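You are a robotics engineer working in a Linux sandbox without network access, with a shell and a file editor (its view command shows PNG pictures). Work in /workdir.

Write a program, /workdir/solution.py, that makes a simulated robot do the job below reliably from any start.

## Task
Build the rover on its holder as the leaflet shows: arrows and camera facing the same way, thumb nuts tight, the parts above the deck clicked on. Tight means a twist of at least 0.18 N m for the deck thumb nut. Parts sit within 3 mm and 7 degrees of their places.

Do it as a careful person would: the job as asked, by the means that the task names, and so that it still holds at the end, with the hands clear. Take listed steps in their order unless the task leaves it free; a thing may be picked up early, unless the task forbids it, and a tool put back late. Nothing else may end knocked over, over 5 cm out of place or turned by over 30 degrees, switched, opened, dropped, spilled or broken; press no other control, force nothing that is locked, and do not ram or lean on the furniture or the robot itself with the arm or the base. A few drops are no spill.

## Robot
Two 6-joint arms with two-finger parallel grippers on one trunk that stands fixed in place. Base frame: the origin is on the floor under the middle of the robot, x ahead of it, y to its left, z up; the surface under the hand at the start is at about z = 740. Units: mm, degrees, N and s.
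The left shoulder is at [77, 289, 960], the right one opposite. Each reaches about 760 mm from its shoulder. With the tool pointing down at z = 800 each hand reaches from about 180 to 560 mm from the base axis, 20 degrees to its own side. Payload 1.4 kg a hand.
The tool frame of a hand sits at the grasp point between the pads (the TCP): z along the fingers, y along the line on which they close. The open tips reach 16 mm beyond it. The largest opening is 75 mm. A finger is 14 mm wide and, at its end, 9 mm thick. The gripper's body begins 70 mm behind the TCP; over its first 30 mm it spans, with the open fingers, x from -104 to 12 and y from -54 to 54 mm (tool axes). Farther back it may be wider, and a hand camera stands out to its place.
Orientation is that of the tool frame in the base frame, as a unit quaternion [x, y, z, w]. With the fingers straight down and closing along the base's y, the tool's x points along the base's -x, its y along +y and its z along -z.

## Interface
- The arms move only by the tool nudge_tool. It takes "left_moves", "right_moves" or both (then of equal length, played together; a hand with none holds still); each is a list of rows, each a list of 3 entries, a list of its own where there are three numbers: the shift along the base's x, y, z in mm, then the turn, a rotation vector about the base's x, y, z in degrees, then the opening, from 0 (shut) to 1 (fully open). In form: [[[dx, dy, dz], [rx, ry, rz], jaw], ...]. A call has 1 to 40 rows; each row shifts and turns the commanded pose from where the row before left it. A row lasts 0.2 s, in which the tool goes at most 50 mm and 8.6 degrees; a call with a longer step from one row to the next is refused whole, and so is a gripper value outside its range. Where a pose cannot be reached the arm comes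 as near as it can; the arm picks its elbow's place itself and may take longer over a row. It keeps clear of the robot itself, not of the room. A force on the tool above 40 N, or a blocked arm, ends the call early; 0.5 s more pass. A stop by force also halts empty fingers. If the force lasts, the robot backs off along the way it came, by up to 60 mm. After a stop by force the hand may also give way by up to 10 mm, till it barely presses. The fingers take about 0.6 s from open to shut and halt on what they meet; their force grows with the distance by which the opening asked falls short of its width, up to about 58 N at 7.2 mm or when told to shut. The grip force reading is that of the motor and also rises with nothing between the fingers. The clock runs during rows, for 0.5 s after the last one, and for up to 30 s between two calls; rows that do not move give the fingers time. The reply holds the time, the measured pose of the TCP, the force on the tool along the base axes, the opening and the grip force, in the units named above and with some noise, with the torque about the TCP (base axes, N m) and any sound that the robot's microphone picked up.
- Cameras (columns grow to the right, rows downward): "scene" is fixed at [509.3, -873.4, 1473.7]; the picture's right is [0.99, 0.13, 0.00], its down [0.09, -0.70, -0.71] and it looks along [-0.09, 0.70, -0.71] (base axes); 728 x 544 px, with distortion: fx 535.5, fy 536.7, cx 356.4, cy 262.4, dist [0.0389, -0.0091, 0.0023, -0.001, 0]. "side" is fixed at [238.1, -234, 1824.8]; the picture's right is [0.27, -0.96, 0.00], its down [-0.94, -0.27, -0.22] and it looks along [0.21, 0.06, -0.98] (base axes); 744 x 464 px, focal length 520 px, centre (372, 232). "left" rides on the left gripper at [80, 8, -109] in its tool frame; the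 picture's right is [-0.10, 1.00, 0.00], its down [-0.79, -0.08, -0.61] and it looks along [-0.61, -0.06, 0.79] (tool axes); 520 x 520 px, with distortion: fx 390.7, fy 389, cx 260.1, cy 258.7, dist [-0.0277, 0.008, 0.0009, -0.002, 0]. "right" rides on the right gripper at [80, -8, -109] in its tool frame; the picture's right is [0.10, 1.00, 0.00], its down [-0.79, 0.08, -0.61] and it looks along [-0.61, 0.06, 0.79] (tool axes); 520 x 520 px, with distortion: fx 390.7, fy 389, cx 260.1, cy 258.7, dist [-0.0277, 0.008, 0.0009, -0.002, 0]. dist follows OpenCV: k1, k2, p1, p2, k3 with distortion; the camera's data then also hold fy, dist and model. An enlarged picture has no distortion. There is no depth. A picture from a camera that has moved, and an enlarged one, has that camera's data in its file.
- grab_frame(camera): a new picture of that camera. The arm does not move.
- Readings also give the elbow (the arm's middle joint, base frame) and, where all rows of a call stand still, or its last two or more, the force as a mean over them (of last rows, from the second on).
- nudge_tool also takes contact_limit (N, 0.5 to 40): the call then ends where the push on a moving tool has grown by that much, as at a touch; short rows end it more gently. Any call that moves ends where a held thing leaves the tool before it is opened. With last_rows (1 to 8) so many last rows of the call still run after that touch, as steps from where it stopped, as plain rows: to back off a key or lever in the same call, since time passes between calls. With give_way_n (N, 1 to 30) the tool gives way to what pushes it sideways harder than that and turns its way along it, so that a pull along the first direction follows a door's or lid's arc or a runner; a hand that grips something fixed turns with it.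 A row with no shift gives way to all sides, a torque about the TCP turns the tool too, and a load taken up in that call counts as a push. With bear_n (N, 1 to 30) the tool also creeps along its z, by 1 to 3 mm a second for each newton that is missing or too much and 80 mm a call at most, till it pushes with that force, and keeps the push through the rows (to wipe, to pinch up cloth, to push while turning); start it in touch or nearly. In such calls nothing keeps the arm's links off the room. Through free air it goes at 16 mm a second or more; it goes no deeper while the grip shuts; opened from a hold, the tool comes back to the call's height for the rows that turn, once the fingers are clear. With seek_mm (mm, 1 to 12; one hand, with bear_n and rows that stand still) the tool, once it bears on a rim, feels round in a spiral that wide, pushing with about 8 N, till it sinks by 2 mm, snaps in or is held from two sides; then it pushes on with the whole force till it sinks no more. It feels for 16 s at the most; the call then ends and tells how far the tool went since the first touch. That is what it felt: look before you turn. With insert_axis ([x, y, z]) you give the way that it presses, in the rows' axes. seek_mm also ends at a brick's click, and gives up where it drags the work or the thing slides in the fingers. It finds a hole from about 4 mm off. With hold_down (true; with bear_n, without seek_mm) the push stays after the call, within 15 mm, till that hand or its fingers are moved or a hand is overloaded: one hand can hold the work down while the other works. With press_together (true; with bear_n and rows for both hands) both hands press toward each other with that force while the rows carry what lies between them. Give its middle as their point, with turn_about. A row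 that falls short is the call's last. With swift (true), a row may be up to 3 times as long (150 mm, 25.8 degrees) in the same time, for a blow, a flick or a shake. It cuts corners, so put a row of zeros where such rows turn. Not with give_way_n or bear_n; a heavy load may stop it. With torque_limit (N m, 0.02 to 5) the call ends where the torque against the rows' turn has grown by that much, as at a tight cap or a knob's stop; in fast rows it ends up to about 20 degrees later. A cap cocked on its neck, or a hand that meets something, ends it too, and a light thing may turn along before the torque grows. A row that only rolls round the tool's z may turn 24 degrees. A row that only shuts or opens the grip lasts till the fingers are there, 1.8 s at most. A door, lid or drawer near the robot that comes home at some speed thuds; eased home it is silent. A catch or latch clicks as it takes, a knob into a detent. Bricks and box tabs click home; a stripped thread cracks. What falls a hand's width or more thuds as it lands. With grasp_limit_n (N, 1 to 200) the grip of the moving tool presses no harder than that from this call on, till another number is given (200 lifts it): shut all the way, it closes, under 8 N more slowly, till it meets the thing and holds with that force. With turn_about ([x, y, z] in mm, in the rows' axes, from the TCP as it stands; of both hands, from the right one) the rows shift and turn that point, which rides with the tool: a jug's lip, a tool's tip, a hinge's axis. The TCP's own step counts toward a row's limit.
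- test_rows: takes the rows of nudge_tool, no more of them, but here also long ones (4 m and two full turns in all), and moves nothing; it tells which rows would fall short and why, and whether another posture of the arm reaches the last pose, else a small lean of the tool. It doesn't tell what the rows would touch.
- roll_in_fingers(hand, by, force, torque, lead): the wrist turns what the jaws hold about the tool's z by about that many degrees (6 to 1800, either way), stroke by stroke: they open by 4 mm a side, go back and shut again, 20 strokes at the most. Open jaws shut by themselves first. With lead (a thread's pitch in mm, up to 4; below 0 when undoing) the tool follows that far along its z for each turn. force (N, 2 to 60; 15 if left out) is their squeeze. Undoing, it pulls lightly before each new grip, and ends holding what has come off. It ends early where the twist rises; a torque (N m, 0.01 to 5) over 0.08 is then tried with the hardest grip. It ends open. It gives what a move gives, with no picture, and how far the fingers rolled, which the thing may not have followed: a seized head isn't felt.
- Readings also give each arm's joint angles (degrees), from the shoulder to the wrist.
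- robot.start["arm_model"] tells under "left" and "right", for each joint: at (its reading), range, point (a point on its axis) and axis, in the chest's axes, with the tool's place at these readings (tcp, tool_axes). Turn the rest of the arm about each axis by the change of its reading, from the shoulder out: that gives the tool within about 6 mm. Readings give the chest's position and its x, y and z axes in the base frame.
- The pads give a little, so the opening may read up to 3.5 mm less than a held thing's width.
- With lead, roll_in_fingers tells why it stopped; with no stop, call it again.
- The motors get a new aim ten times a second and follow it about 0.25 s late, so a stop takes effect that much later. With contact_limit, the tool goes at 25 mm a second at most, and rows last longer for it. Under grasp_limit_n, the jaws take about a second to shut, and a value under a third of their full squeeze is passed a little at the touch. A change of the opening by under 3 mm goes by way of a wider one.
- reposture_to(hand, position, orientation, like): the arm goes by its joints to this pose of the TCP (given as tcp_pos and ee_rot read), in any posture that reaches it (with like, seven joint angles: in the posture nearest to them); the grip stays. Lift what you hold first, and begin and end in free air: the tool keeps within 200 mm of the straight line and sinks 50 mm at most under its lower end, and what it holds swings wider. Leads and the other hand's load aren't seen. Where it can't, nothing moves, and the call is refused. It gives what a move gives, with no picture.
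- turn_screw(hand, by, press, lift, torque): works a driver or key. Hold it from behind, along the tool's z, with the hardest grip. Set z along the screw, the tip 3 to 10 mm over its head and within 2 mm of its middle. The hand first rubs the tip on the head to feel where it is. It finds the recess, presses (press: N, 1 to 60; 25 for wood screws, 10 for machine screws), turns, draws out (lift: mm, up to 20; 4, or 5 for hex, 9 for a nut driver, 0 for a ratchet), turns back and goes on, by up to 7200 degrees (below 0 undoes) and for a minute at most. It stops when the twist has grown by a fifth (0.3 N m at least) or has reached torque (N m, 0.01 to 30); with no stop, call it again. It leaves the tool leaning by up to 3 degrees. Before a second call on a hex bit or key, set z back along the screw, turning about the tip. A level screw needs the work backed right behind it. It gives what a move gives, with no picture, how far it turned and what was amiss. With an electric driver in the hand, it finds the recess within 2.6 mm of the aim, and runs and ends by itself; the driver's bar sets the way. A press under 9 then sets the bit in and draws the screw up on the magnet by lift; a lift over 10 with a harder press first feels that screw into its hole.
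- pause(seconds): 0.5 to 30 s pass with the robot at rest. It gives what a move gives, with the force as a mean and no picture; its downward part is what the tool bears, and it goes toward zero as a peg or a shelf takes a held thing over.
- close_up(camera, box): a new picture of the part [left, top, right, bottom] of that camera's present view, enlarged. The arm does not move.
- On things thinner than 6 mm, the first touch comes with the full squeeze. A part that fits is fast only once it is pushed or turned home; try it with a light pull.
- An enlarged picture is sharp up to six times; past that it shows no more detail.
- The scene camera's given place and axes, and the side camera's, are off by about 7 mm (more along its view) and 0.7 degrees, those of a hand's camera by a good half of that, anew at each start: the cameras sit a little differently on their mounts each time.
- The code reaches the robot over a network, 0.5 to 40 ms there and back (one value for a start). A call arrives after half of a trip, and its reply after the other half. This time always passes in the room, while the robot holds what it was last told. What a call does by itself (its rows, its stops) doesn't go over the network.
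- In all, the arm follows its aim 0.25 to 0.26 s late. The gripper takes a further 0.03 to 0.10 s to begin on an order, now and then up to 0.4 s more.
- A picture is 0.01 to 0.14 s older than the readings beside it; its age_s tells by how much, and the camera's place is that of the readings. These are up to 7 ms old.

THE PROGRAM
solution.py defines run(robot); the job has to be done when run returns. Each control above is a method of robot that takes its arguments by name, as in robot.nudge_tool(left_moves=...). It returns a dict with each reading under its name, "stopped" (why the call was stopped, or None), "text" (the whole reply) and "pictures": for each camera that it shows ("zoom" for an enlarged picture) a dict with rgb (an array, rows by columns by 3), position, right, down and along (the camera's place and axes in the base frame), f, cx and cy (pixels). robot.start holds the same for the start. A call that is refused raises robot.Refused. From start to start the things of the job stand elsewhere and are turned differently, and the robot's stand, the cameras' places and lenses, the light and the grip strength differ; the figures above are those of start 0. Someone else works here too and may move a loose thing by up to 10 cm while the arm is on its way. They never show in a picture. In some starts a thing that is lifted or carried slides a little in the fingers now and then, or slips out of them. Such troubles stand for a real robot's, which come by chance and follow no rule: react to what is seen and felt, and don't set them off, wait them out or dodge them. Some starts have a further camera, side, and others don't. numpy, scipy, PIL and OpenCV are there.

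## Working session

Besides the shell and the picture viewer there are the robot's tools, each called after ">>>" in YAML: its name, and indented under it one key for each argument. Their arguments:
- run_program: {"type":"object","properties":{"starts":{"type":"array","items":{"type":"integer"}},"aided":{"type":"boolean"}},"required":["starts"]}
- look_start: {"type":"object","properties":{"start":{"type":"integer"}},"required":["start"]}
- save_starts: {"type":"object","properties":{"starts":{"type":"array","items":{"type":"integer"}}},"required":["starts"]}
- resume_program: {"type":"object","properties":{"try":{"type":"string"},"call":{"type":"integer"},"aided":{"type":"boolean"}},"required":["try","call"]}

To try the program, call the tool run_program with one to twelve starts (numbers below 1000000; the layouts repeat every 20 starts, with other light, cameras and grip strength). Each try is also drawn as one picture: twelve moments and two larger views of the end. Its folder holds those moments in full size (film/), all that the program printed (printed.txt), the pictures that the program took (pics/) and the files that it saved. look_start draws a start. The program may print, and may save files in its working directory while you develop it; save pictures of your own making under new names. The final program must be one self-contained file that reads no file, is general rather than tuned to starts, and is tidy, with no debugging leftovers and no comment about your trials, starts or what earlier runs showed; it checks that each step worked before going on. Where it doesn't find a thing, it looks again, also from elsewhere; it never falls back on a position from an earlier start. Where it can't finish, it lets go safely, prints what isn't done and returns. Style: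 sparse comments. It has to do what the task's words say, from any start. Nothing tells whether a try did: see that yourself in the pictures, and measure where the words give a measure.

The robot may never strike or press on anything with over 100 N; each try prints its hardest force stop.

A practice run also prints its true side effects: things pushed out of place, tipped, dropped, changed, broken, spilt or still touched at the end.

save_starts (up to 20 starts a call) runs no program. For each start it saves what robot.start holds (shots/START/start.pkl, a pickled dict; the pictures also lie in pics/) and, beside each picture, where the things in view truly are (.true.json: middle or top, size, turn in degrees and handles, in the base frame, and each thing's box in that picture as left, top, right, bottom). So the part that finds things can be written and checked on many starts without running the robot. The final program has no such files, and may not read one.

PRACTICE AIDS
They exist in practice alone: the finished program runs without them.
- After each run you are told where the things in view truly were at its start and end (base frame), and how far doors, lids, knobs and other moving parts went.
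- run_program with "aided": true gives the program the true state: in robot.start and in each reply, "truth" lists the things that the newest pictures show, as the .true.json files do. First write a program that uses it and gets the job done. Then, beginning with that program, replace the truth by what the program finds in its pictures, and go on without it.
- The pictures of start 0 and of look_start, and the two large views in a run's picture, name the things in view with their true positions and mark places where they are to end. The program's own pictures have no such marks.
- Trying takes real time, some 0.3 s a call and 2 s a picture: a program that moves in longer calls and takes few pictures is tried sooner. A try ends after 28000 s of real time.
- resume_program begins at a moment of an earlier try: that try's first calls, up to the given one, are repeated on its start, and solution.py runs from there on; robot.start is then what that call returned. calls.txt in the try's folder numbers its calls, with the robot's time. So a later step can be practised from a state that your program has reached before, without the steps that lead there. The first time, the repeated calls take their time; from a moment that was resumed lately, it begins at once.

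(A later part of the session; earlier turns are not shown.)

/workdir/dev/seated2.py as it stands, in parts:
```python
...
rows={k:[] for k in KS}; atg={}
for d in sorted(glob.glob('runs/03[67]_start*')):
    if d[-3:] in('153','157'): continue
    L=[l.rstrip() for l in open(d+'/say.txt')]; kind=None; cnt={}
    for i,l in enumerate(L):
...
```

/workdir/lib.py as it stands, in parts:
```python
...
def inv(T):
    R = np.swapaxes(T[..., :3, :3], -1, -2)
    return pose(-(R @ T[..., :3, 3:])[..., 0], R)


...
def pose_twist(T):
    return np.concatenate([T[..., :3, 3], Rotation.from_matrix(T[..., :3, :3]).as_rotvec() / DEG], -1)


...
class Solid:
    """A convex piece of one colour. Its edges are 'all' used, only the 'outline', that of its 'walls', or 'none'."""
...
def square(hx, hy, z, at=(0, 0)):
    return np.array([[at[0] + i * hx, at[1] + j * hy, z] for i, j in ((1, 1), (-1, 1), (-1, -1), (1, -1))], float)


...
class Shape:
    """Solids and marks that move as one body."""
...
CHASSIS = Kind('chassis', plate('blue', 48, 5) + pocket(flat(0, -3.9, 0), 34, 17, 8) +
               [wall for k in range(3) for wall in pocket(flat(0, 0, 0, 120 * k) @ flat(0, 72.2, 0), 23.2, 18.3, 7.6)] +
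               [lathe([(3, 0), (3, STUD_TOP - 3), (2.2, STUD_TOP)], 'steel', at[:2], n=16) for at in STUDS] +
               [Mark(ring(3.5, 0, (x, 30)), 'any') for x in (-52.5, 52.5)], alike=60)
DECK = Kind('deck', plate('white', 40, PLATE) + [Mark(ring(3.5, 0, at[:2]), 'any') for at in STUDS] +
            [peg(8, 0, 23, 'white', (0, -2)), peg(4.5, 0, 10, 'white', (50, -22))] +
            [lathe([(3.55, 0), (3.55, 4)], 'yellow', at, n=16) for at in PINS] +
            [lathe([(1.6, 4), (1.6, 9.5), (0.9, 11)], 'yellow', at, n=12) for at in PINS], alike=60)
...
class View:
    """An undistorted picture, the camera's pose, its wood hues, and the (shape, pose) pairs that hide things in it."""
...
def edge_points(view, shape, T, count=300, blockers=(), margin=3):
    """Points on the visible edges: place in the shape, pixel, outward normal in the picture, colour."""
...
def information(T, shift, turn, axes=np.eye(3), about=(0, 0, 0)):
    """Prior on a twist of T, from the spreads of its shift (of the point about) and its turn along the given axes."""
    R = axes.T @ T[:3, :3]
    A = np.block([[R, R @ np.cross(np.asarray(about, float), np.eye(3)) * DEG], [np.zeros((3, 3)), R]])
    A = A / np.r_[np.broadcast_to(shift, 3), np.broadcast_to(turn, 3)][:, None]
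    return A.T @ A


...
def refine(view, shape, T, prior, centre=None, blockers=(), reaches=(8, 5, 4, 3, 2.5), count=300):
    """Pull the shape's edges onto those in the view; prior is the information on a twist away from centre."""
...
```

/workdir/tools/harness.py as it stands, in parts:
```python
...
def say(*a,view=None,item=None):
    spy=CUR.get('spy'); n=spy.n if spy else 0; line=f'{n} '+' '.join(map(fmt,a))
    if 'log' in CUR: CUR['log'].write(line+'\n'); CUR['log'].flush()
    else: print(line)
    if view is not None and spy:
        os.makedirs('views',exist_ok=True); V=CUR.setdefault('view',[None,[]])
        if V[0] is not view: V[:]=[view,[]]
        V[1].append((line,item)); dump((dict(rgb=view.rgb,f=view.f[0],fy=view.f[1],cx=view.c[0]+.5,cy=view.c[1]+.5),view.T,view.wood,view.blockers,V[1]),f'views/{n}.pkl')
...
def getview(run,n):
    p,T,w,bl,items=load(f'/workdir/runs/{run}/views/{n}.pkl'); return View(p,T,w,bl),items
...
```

```bash
cd /workdir; cat > dev/features.py <<'E'
from harness import *
import glob
res={}; rng=np.random.default_rng(0)
F={DECK:{'peg':[DECK.shape.pieces[5]],'bpeg':[DECK.shape.pieces[6]],'arrow':[DECK.shape.pieces[1],Solid(square(1,1,-1).tolist()+square(1,1,-2).tolist(),'white','none')],**{f'pin{i}':[DECK.shape.pieces[7+i],DECK.shape.pieces[11+i]] for i in range(4)}},
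   CHASSIS:{f'stud{i}':[CHASSIS.shape.pieces[18+i]] for i in range(3)}}
F={k:{n:Shape(p) for n,p in f.items()} for k,f in F.items()}
for d in sorted(glob.glob('runs/03[67]_start*')):
    if d[-3:] in('153','157'): continue
    L=[l.split() for l in open(d+'/say.txt')]; ns=[]; kind=None
    for w in L:
        if w[1:2]==['==']: kind=w[2]
        if w[1:2]==['base'] and float(w[-2])>.6 and kind in('thumb','battery','wheel') and (not ns or int(w[0])>ns[-1]+12): ns.append(int(w[0]))
    for n in ns[:9]:
        v,items=getview(d.split('/')[1],n); base=[it for t,it in items if it and ' base ' in t][0]; held=[it for t,it in items if it and ' hold ' in t]
        k=DECK if base[0] is DECK.shape else CHASSIS; T=base[1]
        for name,sh in F[k].items():
            if len(edge_points(v,sh,T,300,held)[0])<.8*len(edge_points(View(dict(rgb=v.rgb,f=v.f[0],cx=260,cy=260),v.T,v.wood),sh,T,300,margin=-500)[0]): continue
            f=refine(v,sh,T,information(T,(4,4,.01),.01),blockers=held,reaches=(8,6,4,3,2.5,2.5))
            if f.found>.45: res.setdefault(name,[]).append(pose_twist(inv(T)@f.T)[:2])
for k,r in sorted(res.items()): r=np.array(r); print(k,len(r),np.median(r,0).round(2),(1.48*np.median(abs(r-np.median(r,0)),0)).round(2))
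E
./py dev/features.py; S=780 ./py tools/zs.py 157:625:1 146:$(awk '/== thumb/{f=1} f&&/base/{print $1; exit}' runs/037_start146/say.txt):1
```

```text
arrow 7 [-0.1  -0.07] [0.22 0.11]
bpeg 5 [-0.44 -0.26] [0.04 0.07]
peg 12 [-0.11 -2.  ] [0.15 0.06]
pin0 32 [-0.02  0.03] [0.07 0.1 ]
pin1 50 [-0.01 -0.06] [0.09 0.06]
pin2 12 [-0.05 -0.02] [0.36 0.13]
pin3 24 [-0.51 -0.19] [0.17 0.08]
stud0 38 [-0.02 -0.09] [0.34 0.1 ]
stud1 25 [0.29 0.44] [0.61 0.08]
stud2 29 [-0.1   0.54] [0.53 0.24]
```

View /workdir/v/a.png

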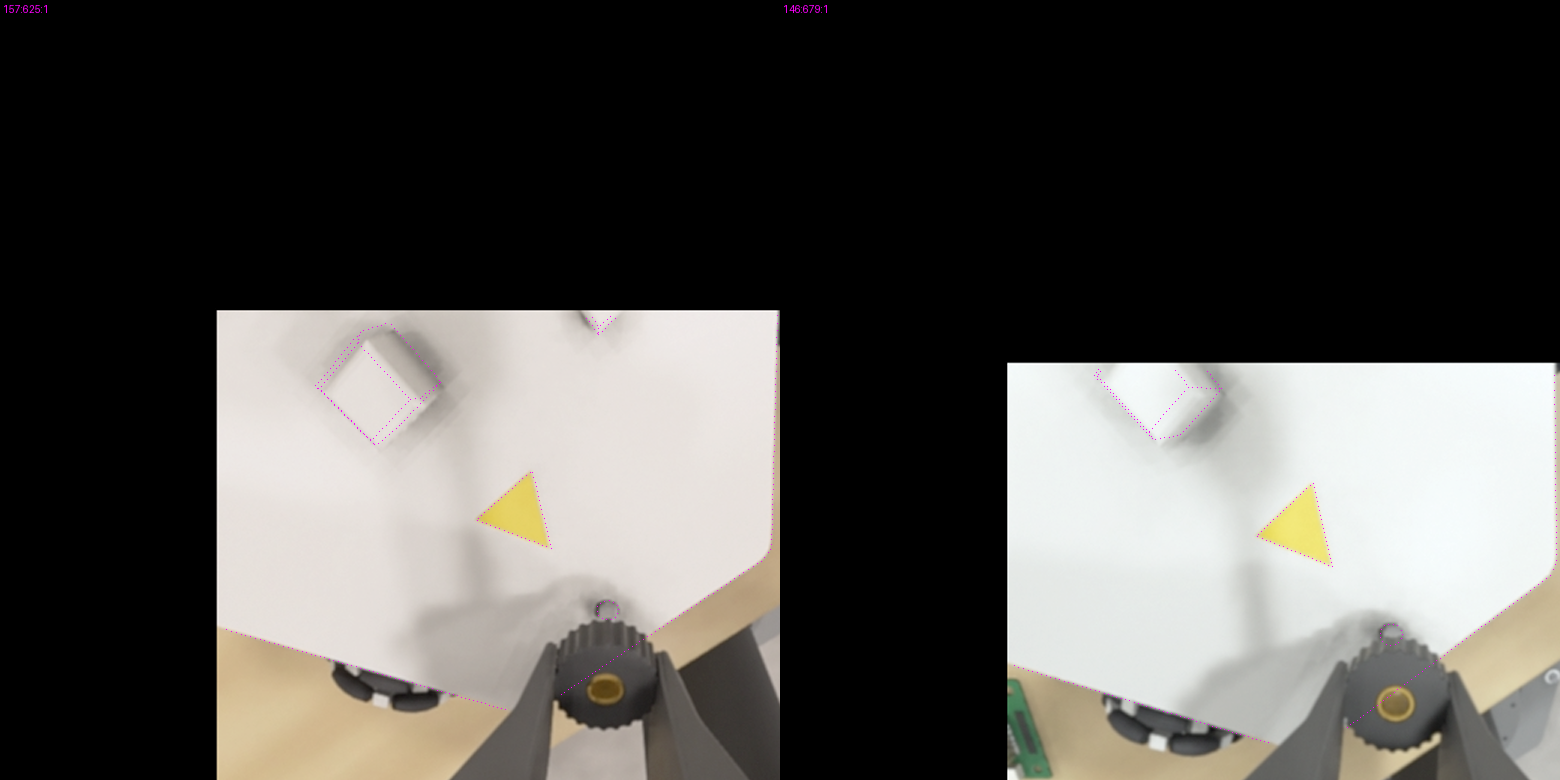

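```bash
cd /workdir && wc -l src/*.py && cat src/10_base.py src/25_parts.py
```

```text
    89 src/10_base.py
   137 src/20_shape.py
   146 src/25_parts.py
   257 src/30_fit.py
   168 src/35_table.py
   303 src/40_arm.py
   162 src/45_world.py
   402 src/50_plan.py
    55 src/55_steps.py
   145 src/60_survey.py
    71 src/65_seek.py
   195 src/70_skills.py
   185 src/75_fit_in.py
   175 src/80_main.py
  2490 total
"""Builds the rover: finds the parts by fitting their shapes to camera pictures, then fits them in the leaflet's order."""
import copy
import functools
import itertools
import re

import cv2
import numpy as np
from scipy.ndimage import distance_transform_edt
from scipy.optimize import least_squares
from scipy.spatial import ConvexHull, cKDTree
from scipy.spatial.transform import Rotation

TABLE = 740.0
UP = np.array([0.0, 0.0, 1.0])
DEG = np.pi / 180


# ---------------------------------------------------------------- poses

def spin(axis, degrees):
    """Rotation matrices about a coordinate axis, for one angle or an array of them."""
    a = np.asarray(degrees, float) * DEG
    i, j = (axis + 1) % 3, (axis + 2) % 3
    R = np.zeros(a.shape + (3, 3))
    R[..., axis, axis] = 1
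    R[..., i, i] = R[..., j, j] = np.cos(a)
    R[..., j, i] = np.sin(a)
    R[..., i, j] = -np.sin(a)
    return R


def pose(p=(0, 0, 0), R=np.eye(3)):
    p, R = np.asarray(p, float), np.asarray(R, float)
    T = np.zeros(np.broadcast_shapes(p.shape[:-1], R.shape[:-2]) + (4, 4))
    T[..., :3, :3], T[..., :3, 3], T[..., 3, 3] = R, p, 1
    return T


def flat(x, y, z, yaw=0.0):
    return pose((x, y, z), spin(2, yaw))


def inv(T):
    R = np.swapaxes(T[..., :3, :3], -1, -2)
    return pose(-(R @ T[..., :3, 3:])[..., 0], R)


def apply(T, X):
    return np.asarray(X, float) @ np.swapaxes(T[..., :3, :3], -1, -2) + (T[:3, 3] if T.ndim == 2 else T[..., None, :3, 3])


def shifted(T, d):
    T = T.copy()
    T[..., :3, 3] += d
    return T


def twist_pose(v):
    """Pose from a shift in mm and a rotation vector in degrees."""
    v = np.asarray(v, float)
    return pose(v[..., :3], Rotation.from_rotvec(v[..., 3:] * DEG).as_matrix())


def pose_twist(T):
    return np.concatenate([T[..., :3, 3], Rotation.from_matrix(T[..., :3, :3]).as_rotvec() / DEG], -1)


def yaw_of(T):
    return np.arctan2(T[1, 0] - T[0, 1], T[0, 0] + T[1, 1]) / DEG


def angle(a, b):
    return np.arccos(np.clip(np.sum(unit(a) * unit(b), -1), -1, 1)) / DEG


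def norm(v):
    return np.linalg.norm(v, axis=-1)


def unit(v):
    v = np.asarray(v, float)
    return v / np.maximum(norm(v), 1e-9)[..., None]


def wrap(a, period=360.0):
    return (a + period / 2) % period - period / 2


# ---------------------------------------------------------------- the kit

X_AXIS, Y_AXIS = np.eye(3)[:2]
Z_TO_Y = pose(R=spin(0, -90))
PLATE = 4.0
CHASSIS_TOP = TABLE + 30
STUDS = [spin(2, way)[:, 0] * 87 for way in (270, 30, 150)]
STUD_TOP = 53.3
DECK_TOP = 44.0
PINS = [(i * 22, 52 + j * 14) for i in (-1, 1) for j in (-1, 1)]


def plate(colour, arrow, thickness):
    """The six-sided plate of chassis and deck, its top at z = 0, its arrow pointing along -y."""
    rim = []
    for k in range(6):
        sides = spin(2, [90 + 60 * k, 150 + 60 * k])[:, :2, 0]
        corner = np.linalg.solve(sides, np.roll([95, 103], k) - 6.2)
        rim += list(corner + 6.2 * spin(2, np.linspace(90, 150, 4) + 60 * k)[:, :2, 0])
    return [Solid([[x, y, z] for x, y in rim for z in (0, -thickness)], colour),
            Mark([[-11, -arrow, 0.1], [11, -arrow, 0.1], [0, -arrow - 20, 0.1]], 'yellow')]


def pocket(T, hx, hy, height):
    walls = []
    for k, (a, b) in enumerate([(hx, hy), (hy, hx)] * 2):
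        section = ((b, 0), (b + 2.65, 0), (b + 2.65, height), (b + 1.4, height), (b, height - 2.1))
        wall = Solid([[x, y, z] for x in (-a - 2.65, a + 2.65) for y, z in section], 'blue')
        walls.append(wall.moved(T @ flat(0, 0, 0, 90 * k)))
    return walls


def peg(half, z0, z1, colour, at=(0, 0)):
    return Solid(np.vstack([square(half, half, z0, at), square(half, half, z1 - 2.4, at),
                            square(half - 1.2, half - 1.2, z1, at)]), colour)


def drive_pieces():
    def axle(y):
        return pose((-11, y, 12.45)) @ Z_TO_Y

    roller = lathe([(2.9, -8.5), (4.5, -3), (4.5, 3), (2.9, 8.5)], 'black', edges='outline', n=10)
    roller = roller.moved(pose((23.15, 0, 0), spin(0, 90)))
    spoke = block(4.7, 2.7, -2.9, 2.9, 'white', (20.7, 0), edges='outline')
    pieces = [block(22.4, 17.4, 0, 24.7, 'black', round_=1.5),
              lathe([(3.7, 17.4), (3.7, 27.8)], 'yellow', edges='walls', n=12).moved(axle(0)),
              lathe([(18.45, 27.8), (18.45, 46.9)], 'white', n=24).moved(axle(0))]
    for k in range(12):
        row = axle(32.9 if k % 2 else 42.9) @ flat(0, 0, 0, 30 * k)
        pieces += [roller.moved(row), spoke.moved(row @ flat(0, 0, 0, 30))]
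    return pieces


def finger(side, gap):
    levels = ((15.4, -7.3, 2.75, 0.2, 2.5), (-11.2, -28.4, 7.6, 0.7, 4), (-58.5, -78, 27.1, 5.3, 10))
    cuts = [[[x, side * (gap / 2 + y), z] for x, y in ((6.8, 0), (6.8, front), (back, inner), (back, outer))]
            for z, back, front, inner, outer in levels]
    return [Solid(cuts[k] + cuts[k + 1], 'black', 'walls') for k in (0, 1)]


@functools.lru_cache(maxsize=None)
def hand_shape(gap):
    """What a hand's camera sees of that hand."""
    return Shape(finger(-1, gap) + finger(1, gap) + [block(58, max(54, gap / 2 + 27), -100, -55, 'black', (-46, 0), edges='none')])


FINGER = Shape(finger(1, 0) + [block(7, 4.5, -20, 16, 'black', (0, 4.5))])
BODY = Shape([block(58, 54, -100, -58, 'black', (-46, 0)), lathe([(38, -100), (38, -205)], 'black', (-44, 0), n=8),
              block(45, 14, -116, -100, 'black', (30, 0)),
              block(13, 25, -26, 1, 'black').moved(pose((80, 0, -109), spin(1, -37.6)))])


class Kind:
    """A sort of thing: its shape, its ways down at rest (the easiest to right first), and turns that leave it same or alike."""

    def __init__(self, name, pieces, downs=(-UP,), period=360, alike=0, two_ended=False):
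        self.name, self.shape, self.period, self.alike = name, Shape(pieces), period, alike
        self.colour = pieces[0].colour
        self.downs = unit(downs)
        self.twins = pose(R=spin(2, np.arange(0, 360, period or 15)))
        if two_ended:
            self.twins = np.vstack([self.twins, self.twins @ pose(2 * self.shape.centre, spin(0, 180))])

    def posture(self, T):
        """The number of the way down that is nearest to a pose."""
        return int(np.argmax(((T @ self.twins)[:, 2, :3] @ -self.downs.T).max(0)))

    def resting(self, down, x=0.0, y=0.0, yaw=0.0):
        """Its pose with its middle over a place on the table."""
        lean = np.cross(down, -UP)
        axis = unit(lean) if norm(lean) > 1e-6 else X_AXIS
        R = spin(2, yaw) @ Rotation.from_rotvec(axis * angle(down, -UP) * DEG).as_matrix()
        middle = R @ self.shape.centre
        return pose((x - middle[0], y - middle[1], TABLE - (self.shape.points @ R[2]).min()), R)


CHASSIS = Kind('chassis', plate('blue', 48, 5) + pocket(flat(0, -3.9, 0), 34, 17, 8) +
               [wall for k in range(3) for wall in pocket(flat(0, 0, 0, 120 * k) @ flat(0, 72.2, 0), 23.2, 18.3, 7.6)] +
               [lathe([(3, 0), (3, STUD_TOP - 3), (2.2, STUD_TOP)], 'steel', at[:2], n=16) for at in STUDS] +
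               [Mark(ring(3.5, 0, (x, 30)), 'any') for x in (-52.5, 52.5)], alike=60)
DECK = Kind('deck', plate('white', 40, PLATE) + [Mark(ring(3.5, 0, at[:2]), 'any') for at in STUDS] +
            [peg(8, 0, 23, 'white', (0, -2)), peg(4.5, 0, 10, 'white', (50, -22))] +
            [lathe([(3.55, 0), (3.55, 4)], 'yellow', at, n=16) for at in PINS] +
            [lathe([(1.6, 4), (1.6, 9.5), (0.9, 11)], 'yellow', at, n=12) for at in PINS], alike=60)
BATTERY = Kind('battery', [block(32.7, 15.85, 0, 24, 'green', round_=2.4), Mark(square(25.1, 11.1, 24.05), 'white')],
               (-UP, Y_AXIS, X_AXIS, UP), 180)
DRIVE = Kind('wheel drive', drive_pieces(),
             ((0, -0.33, -0.94), -Y_AXIS, (0.99, 0.1, 0), (-0.94, -0.33, 0), (0, -0.33, 0.94), Y_AXIS))
SPACER = Kind('spacer', [lathe([(8, 0), (8, 40)], 'yellow'), Mark(ring(3.55, 40), 'any'), Mark(ring(3.55, 0), 'any', -UP)],
              (-UP, X_AXIS), 0, two_ended=True)
NUT = Kind('thumb nut', [lathe([(13.75, 2), (13.75, 14.4)], 'black', edges='outline'),
                         lathe([(8, 0), (8, 2)], 'black', edges='none', n=12),
                         Mark(ring(4.75, 14.45), 'yellow'), Mark(ring(3.2, 14.45), 'any')], (-UP, X_AXIS, UP), 0)
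BUTTON = Kind('stop button', [lathe([(15.05, 0), (15.05, 16.25)], 'yellow'),
                              lathe([(14.5, 19.8), (15.5, 20.8), (15.5, 26.7), (13.2, 28.8), (7.7, 30.4), (1, 31)], 'red',
                                    edges='outline')], (-UP, X_AXIS, UP), 0)
BOARD = Kind('driver board', [block(28, 20, 0, 1.4, 'green'), block(9.7, 10, 1.4, 17.9, 'steel')] +
             [block(4, 7, 1.4, 7.7, 'white', (x, 0)) for x in (-22.1, 22.1)] +
             [block(11.3, 2, 1.4, 2.7, 'black', (0, y)) for y in (-15.5, 15.5)] +
             [Mark(ring(2.07, 1.4, (x, y - 52), 16), 'any') for x, y in PINS],
             (-UP, (0, 0.86, 0.52), UP), 180)
MAST = Kind('mast', [block(17, 17, 0, 30, 'grey', round_=2.9), block(8, 8, 28, 86.2, 'grey', round_=1.3),
                     peg(4.5, 86.2, 95.2, 'grey')], (-UP, X_AXIS, (0.98, 0, 0.19)), 90)
CAMERA = Kind('camera', [block(12.6, 12.6, 0, 16.8, 'black', round_=2), block(17, 8, 16.8, 46, 'black', (0, 2.4), 2),
                         lathe([(7, -13.5), (7, -5.6)], 'black', n=20).moved(pose((0, 0, 31.6)) @ Z_TO_Y)],
              (-UP, X_AXIS, -X_AXIS, -Y_AXIS, (0, 1, 0.07), UP), alike=180)
REST = Kind('wheel rest', [block(115, 20, 0, 20, 'wood')], period=180)
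KIT = {BATTERY: 1, DRIVE: 3, SPACER: 3, NUT: 3, BUTTON: 1, BOARD: 1, MAST: 1, CAMERA: 1}
WEIGHTS = {BATTERY: 1.0, DRIVE: 0.9, DECK: 1.2, MAST: 0.4, CAMERA: 0.3}

# Where each part can be pinched: the point, the axis along which the fingers close, the width, and a cost.
PINCHES = {
    BATTERY: [((0, 0, 18), Y_AXIS, 31.7, 0), ((0, 0, 12), Y_AXIS, 31.7, 0.1), ((0, 0, 18), X_AXIS, 65.4, 1.5),
              ((0, 0, 12), UP, 24, 0.2)],
    DRIVE: [((0, 7, 17.5), X_AXIS, 44.8, 0), ((0, -3, 17.5), X_AXIS, 44.8, 0.3), ((-11, 14.8, 17.5), Y_AXIS, 64.5, 0.7),
            ((-11, 37.9, 14), X_AXIS, 55, 1.0), ((4, 5, 12.35), UP, 24.7, 0.2)],
    SPACER: [((0, 0, 29), Y_AXIS, 16, 0), ((0, 0, 20), Y_AXIS, 16, 0.15), ((0, 0, 35), Y_AXIS, 16, 0.5)],
    DECK: [((0, -2, 11.5), X_AXIS, 16, 0), ((0, -2, 11.5), Y_AXIS, 16, 0)],
    NUT: [((0, 0, 10.5), Y_AXIS, 27.5, 0), ((0, 0, 4.5), Y_AXIS, 27.5, 0.6)],
    BUTTON: [((0, 0, 11), Y_AXIS, 30.5, 0), ((0, 0, 16), Y_AXIS, 30.5, 0.4), ((0, 0, 25), Y_AXIS, 31, 1.2)],
    BOARD: [((0, 0, 12.5), Y_AXIS, 20, 0), ((0, 0, 15), Y_AXIS, 20, 0.3), ((0, 0, 14), X_AXIS, 19.4, 0.4)],
    MAST: [((0, 0, 66), Y_AXIS, 16, 0), ((0, 0, 50), Y_AXIS, 16, 0.1), ((0, 0, 20), Y_AXIS, 34, 0.3)],
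    CAMERA: [((0, 2.4, 30), X_AXIS, 34, 0), ((0, -1.5, 31.6), Y_AXIS, 23.9, 0.5)],
}
```

```bash
cd /workdir && cat src/75_fit_in.py src/80_main.py
```

```text
# ---------------------------------------------------------------- fitting parts

TIGHT = 0.34


class Fitter(Handler):
    def sight(self, view, base, goal):
        """The goal as this arm must reach for it, going by where the view shows its base."""
        others = self.world.bodies(base.middle, 60, [base])
        prior = information(base.T, (3, 3, 2), (0.4, 0.4, 0.6), about=apply(inv(base.T), goal[:3, 3]))
        fit = refine(view, base.shape, base.T, prior, blockers=others, reaches=(12, 9, 6, 4, 3, 2.5), count=500)
        if fit.found < 0.45:
            T = slide(view, base.shape, [base.T], 9, others)[0]
            other = refine(view, base.shape, T, prior, base.T, others, (9, 6, 4, 3, 2.5), 500)
            fit = max(fit, other, key=lambda f: f.found)
        say('base', pose_twist(inv(goal) @ fit.T @ inv(base.T) @ goal), fit.found, fit.seen, view=view, item=(base.shape, fit.T))
        return fit.T @ inv(base.T) @ goal if fit.found > 0.3 else None

    def rehearse(self, step, base, move):
        """Sight the base from where the hand will hold a part that hides it."""
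        arm = move.arm
        self.travel(arm, arm.nearest_joints(shifted(move.goal @ move.grasp, step.hover * UP)[None])[0])
        goal = self.sight(self.look(arm), base, move.goal)
        if goal is not None:
            move.end = step.site(self.world, move.thing, goal, favoured=goal @ move.grasp)

    def goal_in(self, view, base):
        return self.move.goal if self.held.kind is DECK else self.sight(view, base, self.move.goal)

    def line_up(self, step, base):
        """Hold the thing over its seat and measure both; gives the goal, or None if this grasp will not do."""
        arm, thing, move = self.active, self.held, self.move
        for _ in range(3):
            if not close(thing.T, shifted(move.goal, step.hover * UP), 9, 4):
                self.carry(shifted(move.goal, step.hover * UP))
            view = self.look(arm)
            if not self.measure_hold(view):
                return None
            site = step.site(self.world, thing, move.end.T, favoured=move.goal @ inv(self.hold), grasps=self.as_held())
            if move.end_at(site, 0, inv(self.hold)) == np.inf:
                return None
            if close(thing.T, shifted(move.goal, step.hover * UP), 12, 9):
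                return self.goal_in(view, base)
        return None

    def insert(self, step, base):
        """Put the held thing into its seat and make it fast; tells whether that worked."""
        for count in range(5):
            goal = self.line_up(step, base)
            if goal is None:
                return False
            self.active.clicked = False
            off = self.lower(goal, (step.depth + 10, step.depth - 7), 25)
            entered = off[2] < step.entered and norm(off[:2]) < 4.5
            if not entered and off[2] < step.depth + 7:
                entered = self.feel_for_hole(goal, step.drop, 137 * count) or step.kind is NUT
            if entered and self.make_fast(step, base, goal):
                return True
            self.withdraw(step, goal)
        return False

    def make_fast(self, step, base, goal):
        finish = {NUT: self.screw, BUTTON: self.twist_on}.get(step.kind, self.press_home)
        return finish(step, base, pose(np.r_[self.held.T[:2, 3], goal[2, 3]], goal[:3, :3]))

    def withdraw(self, step, goal):
        self.active.relax()
        self.lower(pose(np.r_[self.held.T[:2, 3], goal[2, 3]], self.held.T[:3, :3]), [step.hover], 60)

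    def feel_for_hole(self, goal, drop, heading=0):
        """Slide the held thing round in a widening spiral; tells whether it dropped or was caught."""
        arm, thing = self.active, self.held
        rim, places = thing.T[2, 3], []
        for turns in np.arange(0, 4, 0.5)[:, None] + np.linspace(0, 0.5, 7)[1:]:
            points = np.r_[goal[:2, 3], rim] + spin(2, heading - 360 * turns)[:, :, 0] * (0.4 + turns[:, None])
            arm.rub(pose(points, goal[:3, :3]) @ inv(self.hold), points[0], 3.0, min(0.15 + 0.1 * turns[0], 0.4))
            self.check_grip()
            places.append(thing.T[:2, 3])
            say('   rub', thing.T[:3, 3] - goal[:3, 3], points[-1] - goal[:3, 3])
            if thing.T[2, 3] < rim - drop or turns[0] > 1.2 and norm(np.diff(places[-3:], axis=0)).max() < 1.7:
                return True
        return False

    def press_home(self, step, base, goal):
        """Guide the entered thing down and press it in; on the deck it must click."""
        arm, thing = self.active, self.held
        for height in (step.depth - 22, -1):
            if -2 < height < thing.T[2, 3] - goal[2, 3] - 4:
                off = self.lower(goal, [height], 35)
                if off[2] > height + 5.5 and self.feel_for_hole(goal, 3):
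                    off = self.lower(goal, [height], 35)
                if off[2] > height + 5.5 or norm(off[:2]) > 4.5:
                    return False
        for force in (4,) if step.base is CHASSIS else (7, 12, 17):
            if force < 15 or not arm.clicked:
                arm.push(-force * UP, goal[:3, 3])
                self.check_grip()
        return (step.base is CHASSIS or arm.clicked) and self.seated(base)

    def bears_pull(self):
        arm = self.active
        arm.relax()
        before = arm.tool[2, 3]
        arm.glide([shifted(arm.tool, 7 * UP)], 20)
        self.check_grip()
        rise = arm.tool[2, 3] - before
        say('pull', rise)
        arm.relax()
        return rise < 3.5

    def seated(self, base):
        view = self.look(self.active)
        self.measure_hold(view)
        goal = self.goal_in(view, base)
        off = pose_twist(inv(self.move.goal if goal is None else goal) @ self.held.T)
        say('seated', off)
        if self.active.clicked or self.held.kind is SPACER:
            return norm(off[:2]) < 6 and off[2] < 5
        return norm(off[:2]) < 6 and off[2] < 4 and norm(off[3:5]) < 4

    def arc(self, goal, grasp):
        """Joint angles for the longest clockwise turn about the goal's axis, in steps of 3 degrees."""
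        arm, site = self.active, self.move.end
        tools = goal @ pose(R=spin(2, np.arange(240, -241, -3.0))) @ grasp
        q = arm.joints_for(tools)
        room = hand_room(tools, self.move.width + 12, site.fine, site.coarse)
        ends = np.r_[-1, np.nonzero((leeway(q) < 3) | (q[:, 2] < SUPPLE - 3) | (room < min(1, room[80] - 0.5)))[0], len(q)]
        return q[ends[ends < 80].max() + 1:ends[ends > 80].min()]

    def ahead(self, arc):
        """What is left of an arc."""
        return arc[np.argmin(np.abs(arc[:, 5] - self.active.q[5])) + 1:]

    def twist_on(self, step, base, goal):
        """Turn the button on its peg until its square socket drops over that."""
        for turn in range(0, 106, 7):
            aim = goal @ flat(0, 0, 0, -turn)
            if leeway(self.active.joints_for(aim @ inv(self.hold))) < 1:
                break
            if self.lower(aim, [1], 25)[2] < 3.2:
                return self.press_home(step, base, aim)
        return False

    def screw(self, step, base, goal):
        """Start the nut on its thread, then run it down stroke by stroke and tighten it."""
        arm, move, fresh = self.active, self.move, self.move.start.T[2, 3] < goal[2, 3] - 10
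        stroke = arm.paced(self.ahead(self.arc(self.held.T, inv(self.hold))), 90)
        arm.follow(stroke, 2, joint_torques(arm.side, stroke, -3.5 * UP, goal[:3, 3]), torque_limit=0.2)
        self.check_grip()
        say('started', self.held.T[:3, 3] - goal[:3, 3], len(stroke))
        if not self.bears_pull():
            return False
        goal = pose(np.r_[self.held.T[:2, 3], goal[2, 3]], goal[:3, :3])
        self.held.T, turned, free_run = goal, 0, 1500 * fresh
        arc = self.arc(shifted(goal, 2 * UP), move.grasp)
        while turned < 3600:
            self.open_hand()
            arm.refresh(250)
            arm.go(arc[len(arc) - len(self.ahead(arc)) - 1::-1], 100)
            arm.set_jaw(0)
            say('regrip', arm.gap - move.width, turned, (arm.tool @ inv(move.grasp))[:3, 3] - goal[:3, 3])
            if abs(arm.gap - move.width) > 5:
                self.let_go()
                raise self.lose(move.thing)
            turned += 3 * len(arc)
            speed, limit = (100, 0.2) if turned < free_run else (65, 0.13)
            while len(self.ahead(arc)) > 2 and not arm.go(self.ahead(arc), speed, torque_limit=limit):
                if self.tighten(arc):
                    return True
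            say('stroke', 100 * arm.torque)
        raise Unfinished('a thumb nut did not get tight')

    def tighten(self, arc):
        """Turn on in small steps while the nut resists; tells whether it is tight."""
        arm = self.active
        for count, q in enumerate(self.ahead(arc)):
            arm.follow([q], hold=3)
            say('tighten', arm.q[5], arm.aim[5] - arm.q[5], 100 * arm.torque, arm.gap)
            if arm.torque[2] > TIGHT:
                return True
            if count > 2 and arm.torque[2] < 0.12:
                break
        return False


# ---------------------------------------------------------------- the job

class Job(Fitter):
    def base_of(self, step):
        return self.chassis if step.base is CHASSIS else self.fitted[step.base, 0]

    def open_seats(self, step):
        return {k: self.base_of(step).T @ seat for k, seat in enumerate(step.seats) if (step.kind, k) not in self.fitted}

    def foresee(self, step):
        """The parts as they will sit by the time of a step, and that step's seats."""
        bases, parts = {CHASSIS: self.chassis.T}, []
        for earlier in STEPS:
            seats = bases[earlier.base] @ np.array(earlier.seats)
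            if earlier is step:
                return parts, seats
            bases[earlier.kind] = seats[0]
            parts += [Thing(earlier.kind, T) for T in seats]

    def set_aside(self, thing):
        """Bring a thing to a place where the rover will not be in the way; tells whether there was a way to."""
        step = next(step for step in STEPS if step.kind is thing.kind)
        parts, seats = self.foresee(step)
        later, start = self.world.changed([], parts), Site(self.world, thing, thing.T, way_out(self.world, thing))
        move = thing.misses < 3 and staged_move(later, self.arms, thing, start, step.site(later, thing, seats[0]), self.chassis.T)
        if not move:
            return self.drag(thing)
        say('== aside', thing.kind.name, thing.middle, move.arm.name, move.cost, move.goal[:3, 3], self.arms[0].robot.t)
        if self.take(move):
            self.put_down()
        return True

    def missing(self, kind):
        return KIT.get(kind, 1) - sum(fitted is kind for fitted, _ in self.fitted) - len(self.world.loose(kind))

    def make_room(self, step):
        """Find a step's parts, and bring out those that the growing rover would put beyond the hands."""
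        world, kinds = self.world, [earlier.kind for earlier in STEPS[:STEPS.index(step)]]
        if self.missing(step.kind) > 0:
            self.hunt(step.kind, KIT.get(step.kind, 1), dropped=False)
        for _ in range(7):
            checkpoint(self, step)
            later = world.changed([t for t in world.things if t.loose and t.kind in kinds], self.foresee(step)[0])
            hemmed = [t for t in world.loose(step.kind)
                      if norm(t.middle - self.chassis.middle) < 260 and not takeable(later, self.arms, t)]
            try:
                if not any(map(self.set_aside, hemmed)):
                    return
            except Lost as lost:
                self.recover(lost.thing)

    def recover(self, thing):
        say('LOST', thing.kind.name, thing.middle)
        if self.missing(thing.kind) > 0:
            self.hunt(thing.kind, len(self.world.loose(thing.kind)) + 1, thing.middle)

    def free(self, things):
        """Change the place of one of the things, or else of a neighbour that may be in the way."""
        neighbours = [other for thing in things for other in self.world.near(thing.middle, 60, things) if other.loose]
        if not any(map(self.drag, things)) and not any(map(self.set_aside, neighbours)):
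            raise Unfinished(f'a {things[0].kind.name} lies where no hand can take it')

    def advance(self, step):
        """Fit one part, or at least bring it where it can be fitted from."""
        world, base, seats = self.world, self.base_of(step), self.open_seats(step)
        if not world.loose(step.kind) and not self.hunt(step.kind, 1):
            raise Unfinished(f'a {step.kind.name} was not found')
        things = world.loose(step.kind)
        move, k = half_done(world, self.arms, step, things, seats)
        started = move is not None
        if not started:
            move, k = choose(world, self.arms, step, things, seats, self.chassis.T)
            if move is None or move.thing.misses > 2:
                return self.free(things if move is None else [move.thing])
        thing = move.thing
        say('==', step.kind.name, thing.middle, move.arm.name, 'seat', k, move.cost, angle((thing.T @ move.grasp)[:3, 2], -UP), angle((move.goal @ move.grasp)[:3, 2], -UP), self.arms[0].robot.t, started)
        if step.kind is DECK and k is not None:
            self.rehearse(step, base, move)
        if not (self.grip(move) if started else self.take(move)):
            return None
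        if k is None:
            return self.put_down()
        if started and self.finish_off(step, base) or self.insert(step, base):
            self.let_go()
            thing.T = seats[k]
            if step.base is CHASSIS or step.kind is NUT or self.active.clicked:
                thing.loose, self.fitted[step.kind, k] = False, thing
            return None
        thing.failures.append(self.move.goal @ self.move.grasp)
        return self.put_down(planned=False)

    def finish_off(self, step, base):
        """Make a part fast that was found on its seat, or else lift it off that."""
        move, self.active.clicked = self.move, False
        move.goal = min(move.goal @ step.kind.twins, key=lambda T: norm(pose_twist(inv(T) @ self.held.T)[3:]))
        if self.make_fast(step, base, move.goal):
            return True
        self.withdraw(step, move.goal)
        return False

    def inspect(self, plate):
        """Look over the parts on a plate, and count out again those that are not in their seats."""
        world = self.world
        unseen = {key: t for key, t in self.fitted.items() if t.middle[2] > plate.T[2, 3] and t is not plate}
        for view in self.peer(plate.middle + 20 * UP, 300, 6):
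            T = self.sight(view, plate, plate.T)
            for key, thing in list(unseen.items()) if T is not None else ():
                seat = T @ inv(plate.T) @ thing.T
                fit = refine(view, thing.shape, seat, information(seat, 1.5, 1.5), blockers=world.bodies(thing.middle, 130, [thing]))
                say('inspect', thing.kind.name, pose_twist(inv(seat) @ fit.T), fit.found, fit.match, fit.seen, view=view, item=(thing.shape, fit.T))
                if fit.found > 0.45 and fit.match > 0.55 and fit.seen > 0.4 and close(seat, fit.T, 3.5, 6):
                    del unseen[key]
            if not unseen:
                break
        for key in unseen:
            say('NOT SEATED', key[0].name)
            world.things.remove(self.fitted.pop(key))
        return not unseen

    def carry_out(self, step):
        for _ in range(10 + 6 * len(step.seats)):
            checkpoint(self, step)
            if not self.open_seats(step):
                return
            try:
                self.advance(step)
            except Lost as lost:
                self.recover(lost.thing)
        raise Unfinished(f'the {step.kind.name} could not be fitted')

    def build(self):
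        for step in STEPS[1:]:
            self.make_room(step)
        for steps in (STEPS[:3], STEPS[3:]):
            for _ in range(3):
                for step in steps:
                    self.carry_out(step)
                if self.inspect(self.fitted.get((DECK, 0), self.chassis)):
                    break
            else:
                raise Unfinished('not all parts were seen in their seats')

    def clear_hands(self):
        """Leave what is held where it is fast, or else on the table, and draw the arm back."""
        if self.held and self.bears_pull():
            self.let_go()
        elif self.held:
            self.put_down(planned=False)
        if self.active:
            self.travel(self.active, PARK)

    def left_to_do(self):
        counts = {step.kind.name: sum((step.kind, k) not in self.fitted for k in range(len(step.seats))) for step in STEPS}
        return ', '.join(f'{count} x {name}' for name, count in counts.items() if count)


def attempt(action):
    """Tells whether the action ran to its end."""
    try:
        action()
    except Exception as problem:
        say('FAILED', traceback.format_exc())
        print(f'Interrupted: {problem}')
        return False
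    return True


def run(robot):
    job = Job(robot)
    if attempt(job.survey):
        for _ in range(3):
            if attempt(job.build) or not attempt(job.clear_hands):
                break
    attempt(job.clear_hands)
    print(f'Not fitted: {job.left_to_do()}.' if job.left_to_do() else 'The rover is built.')
```

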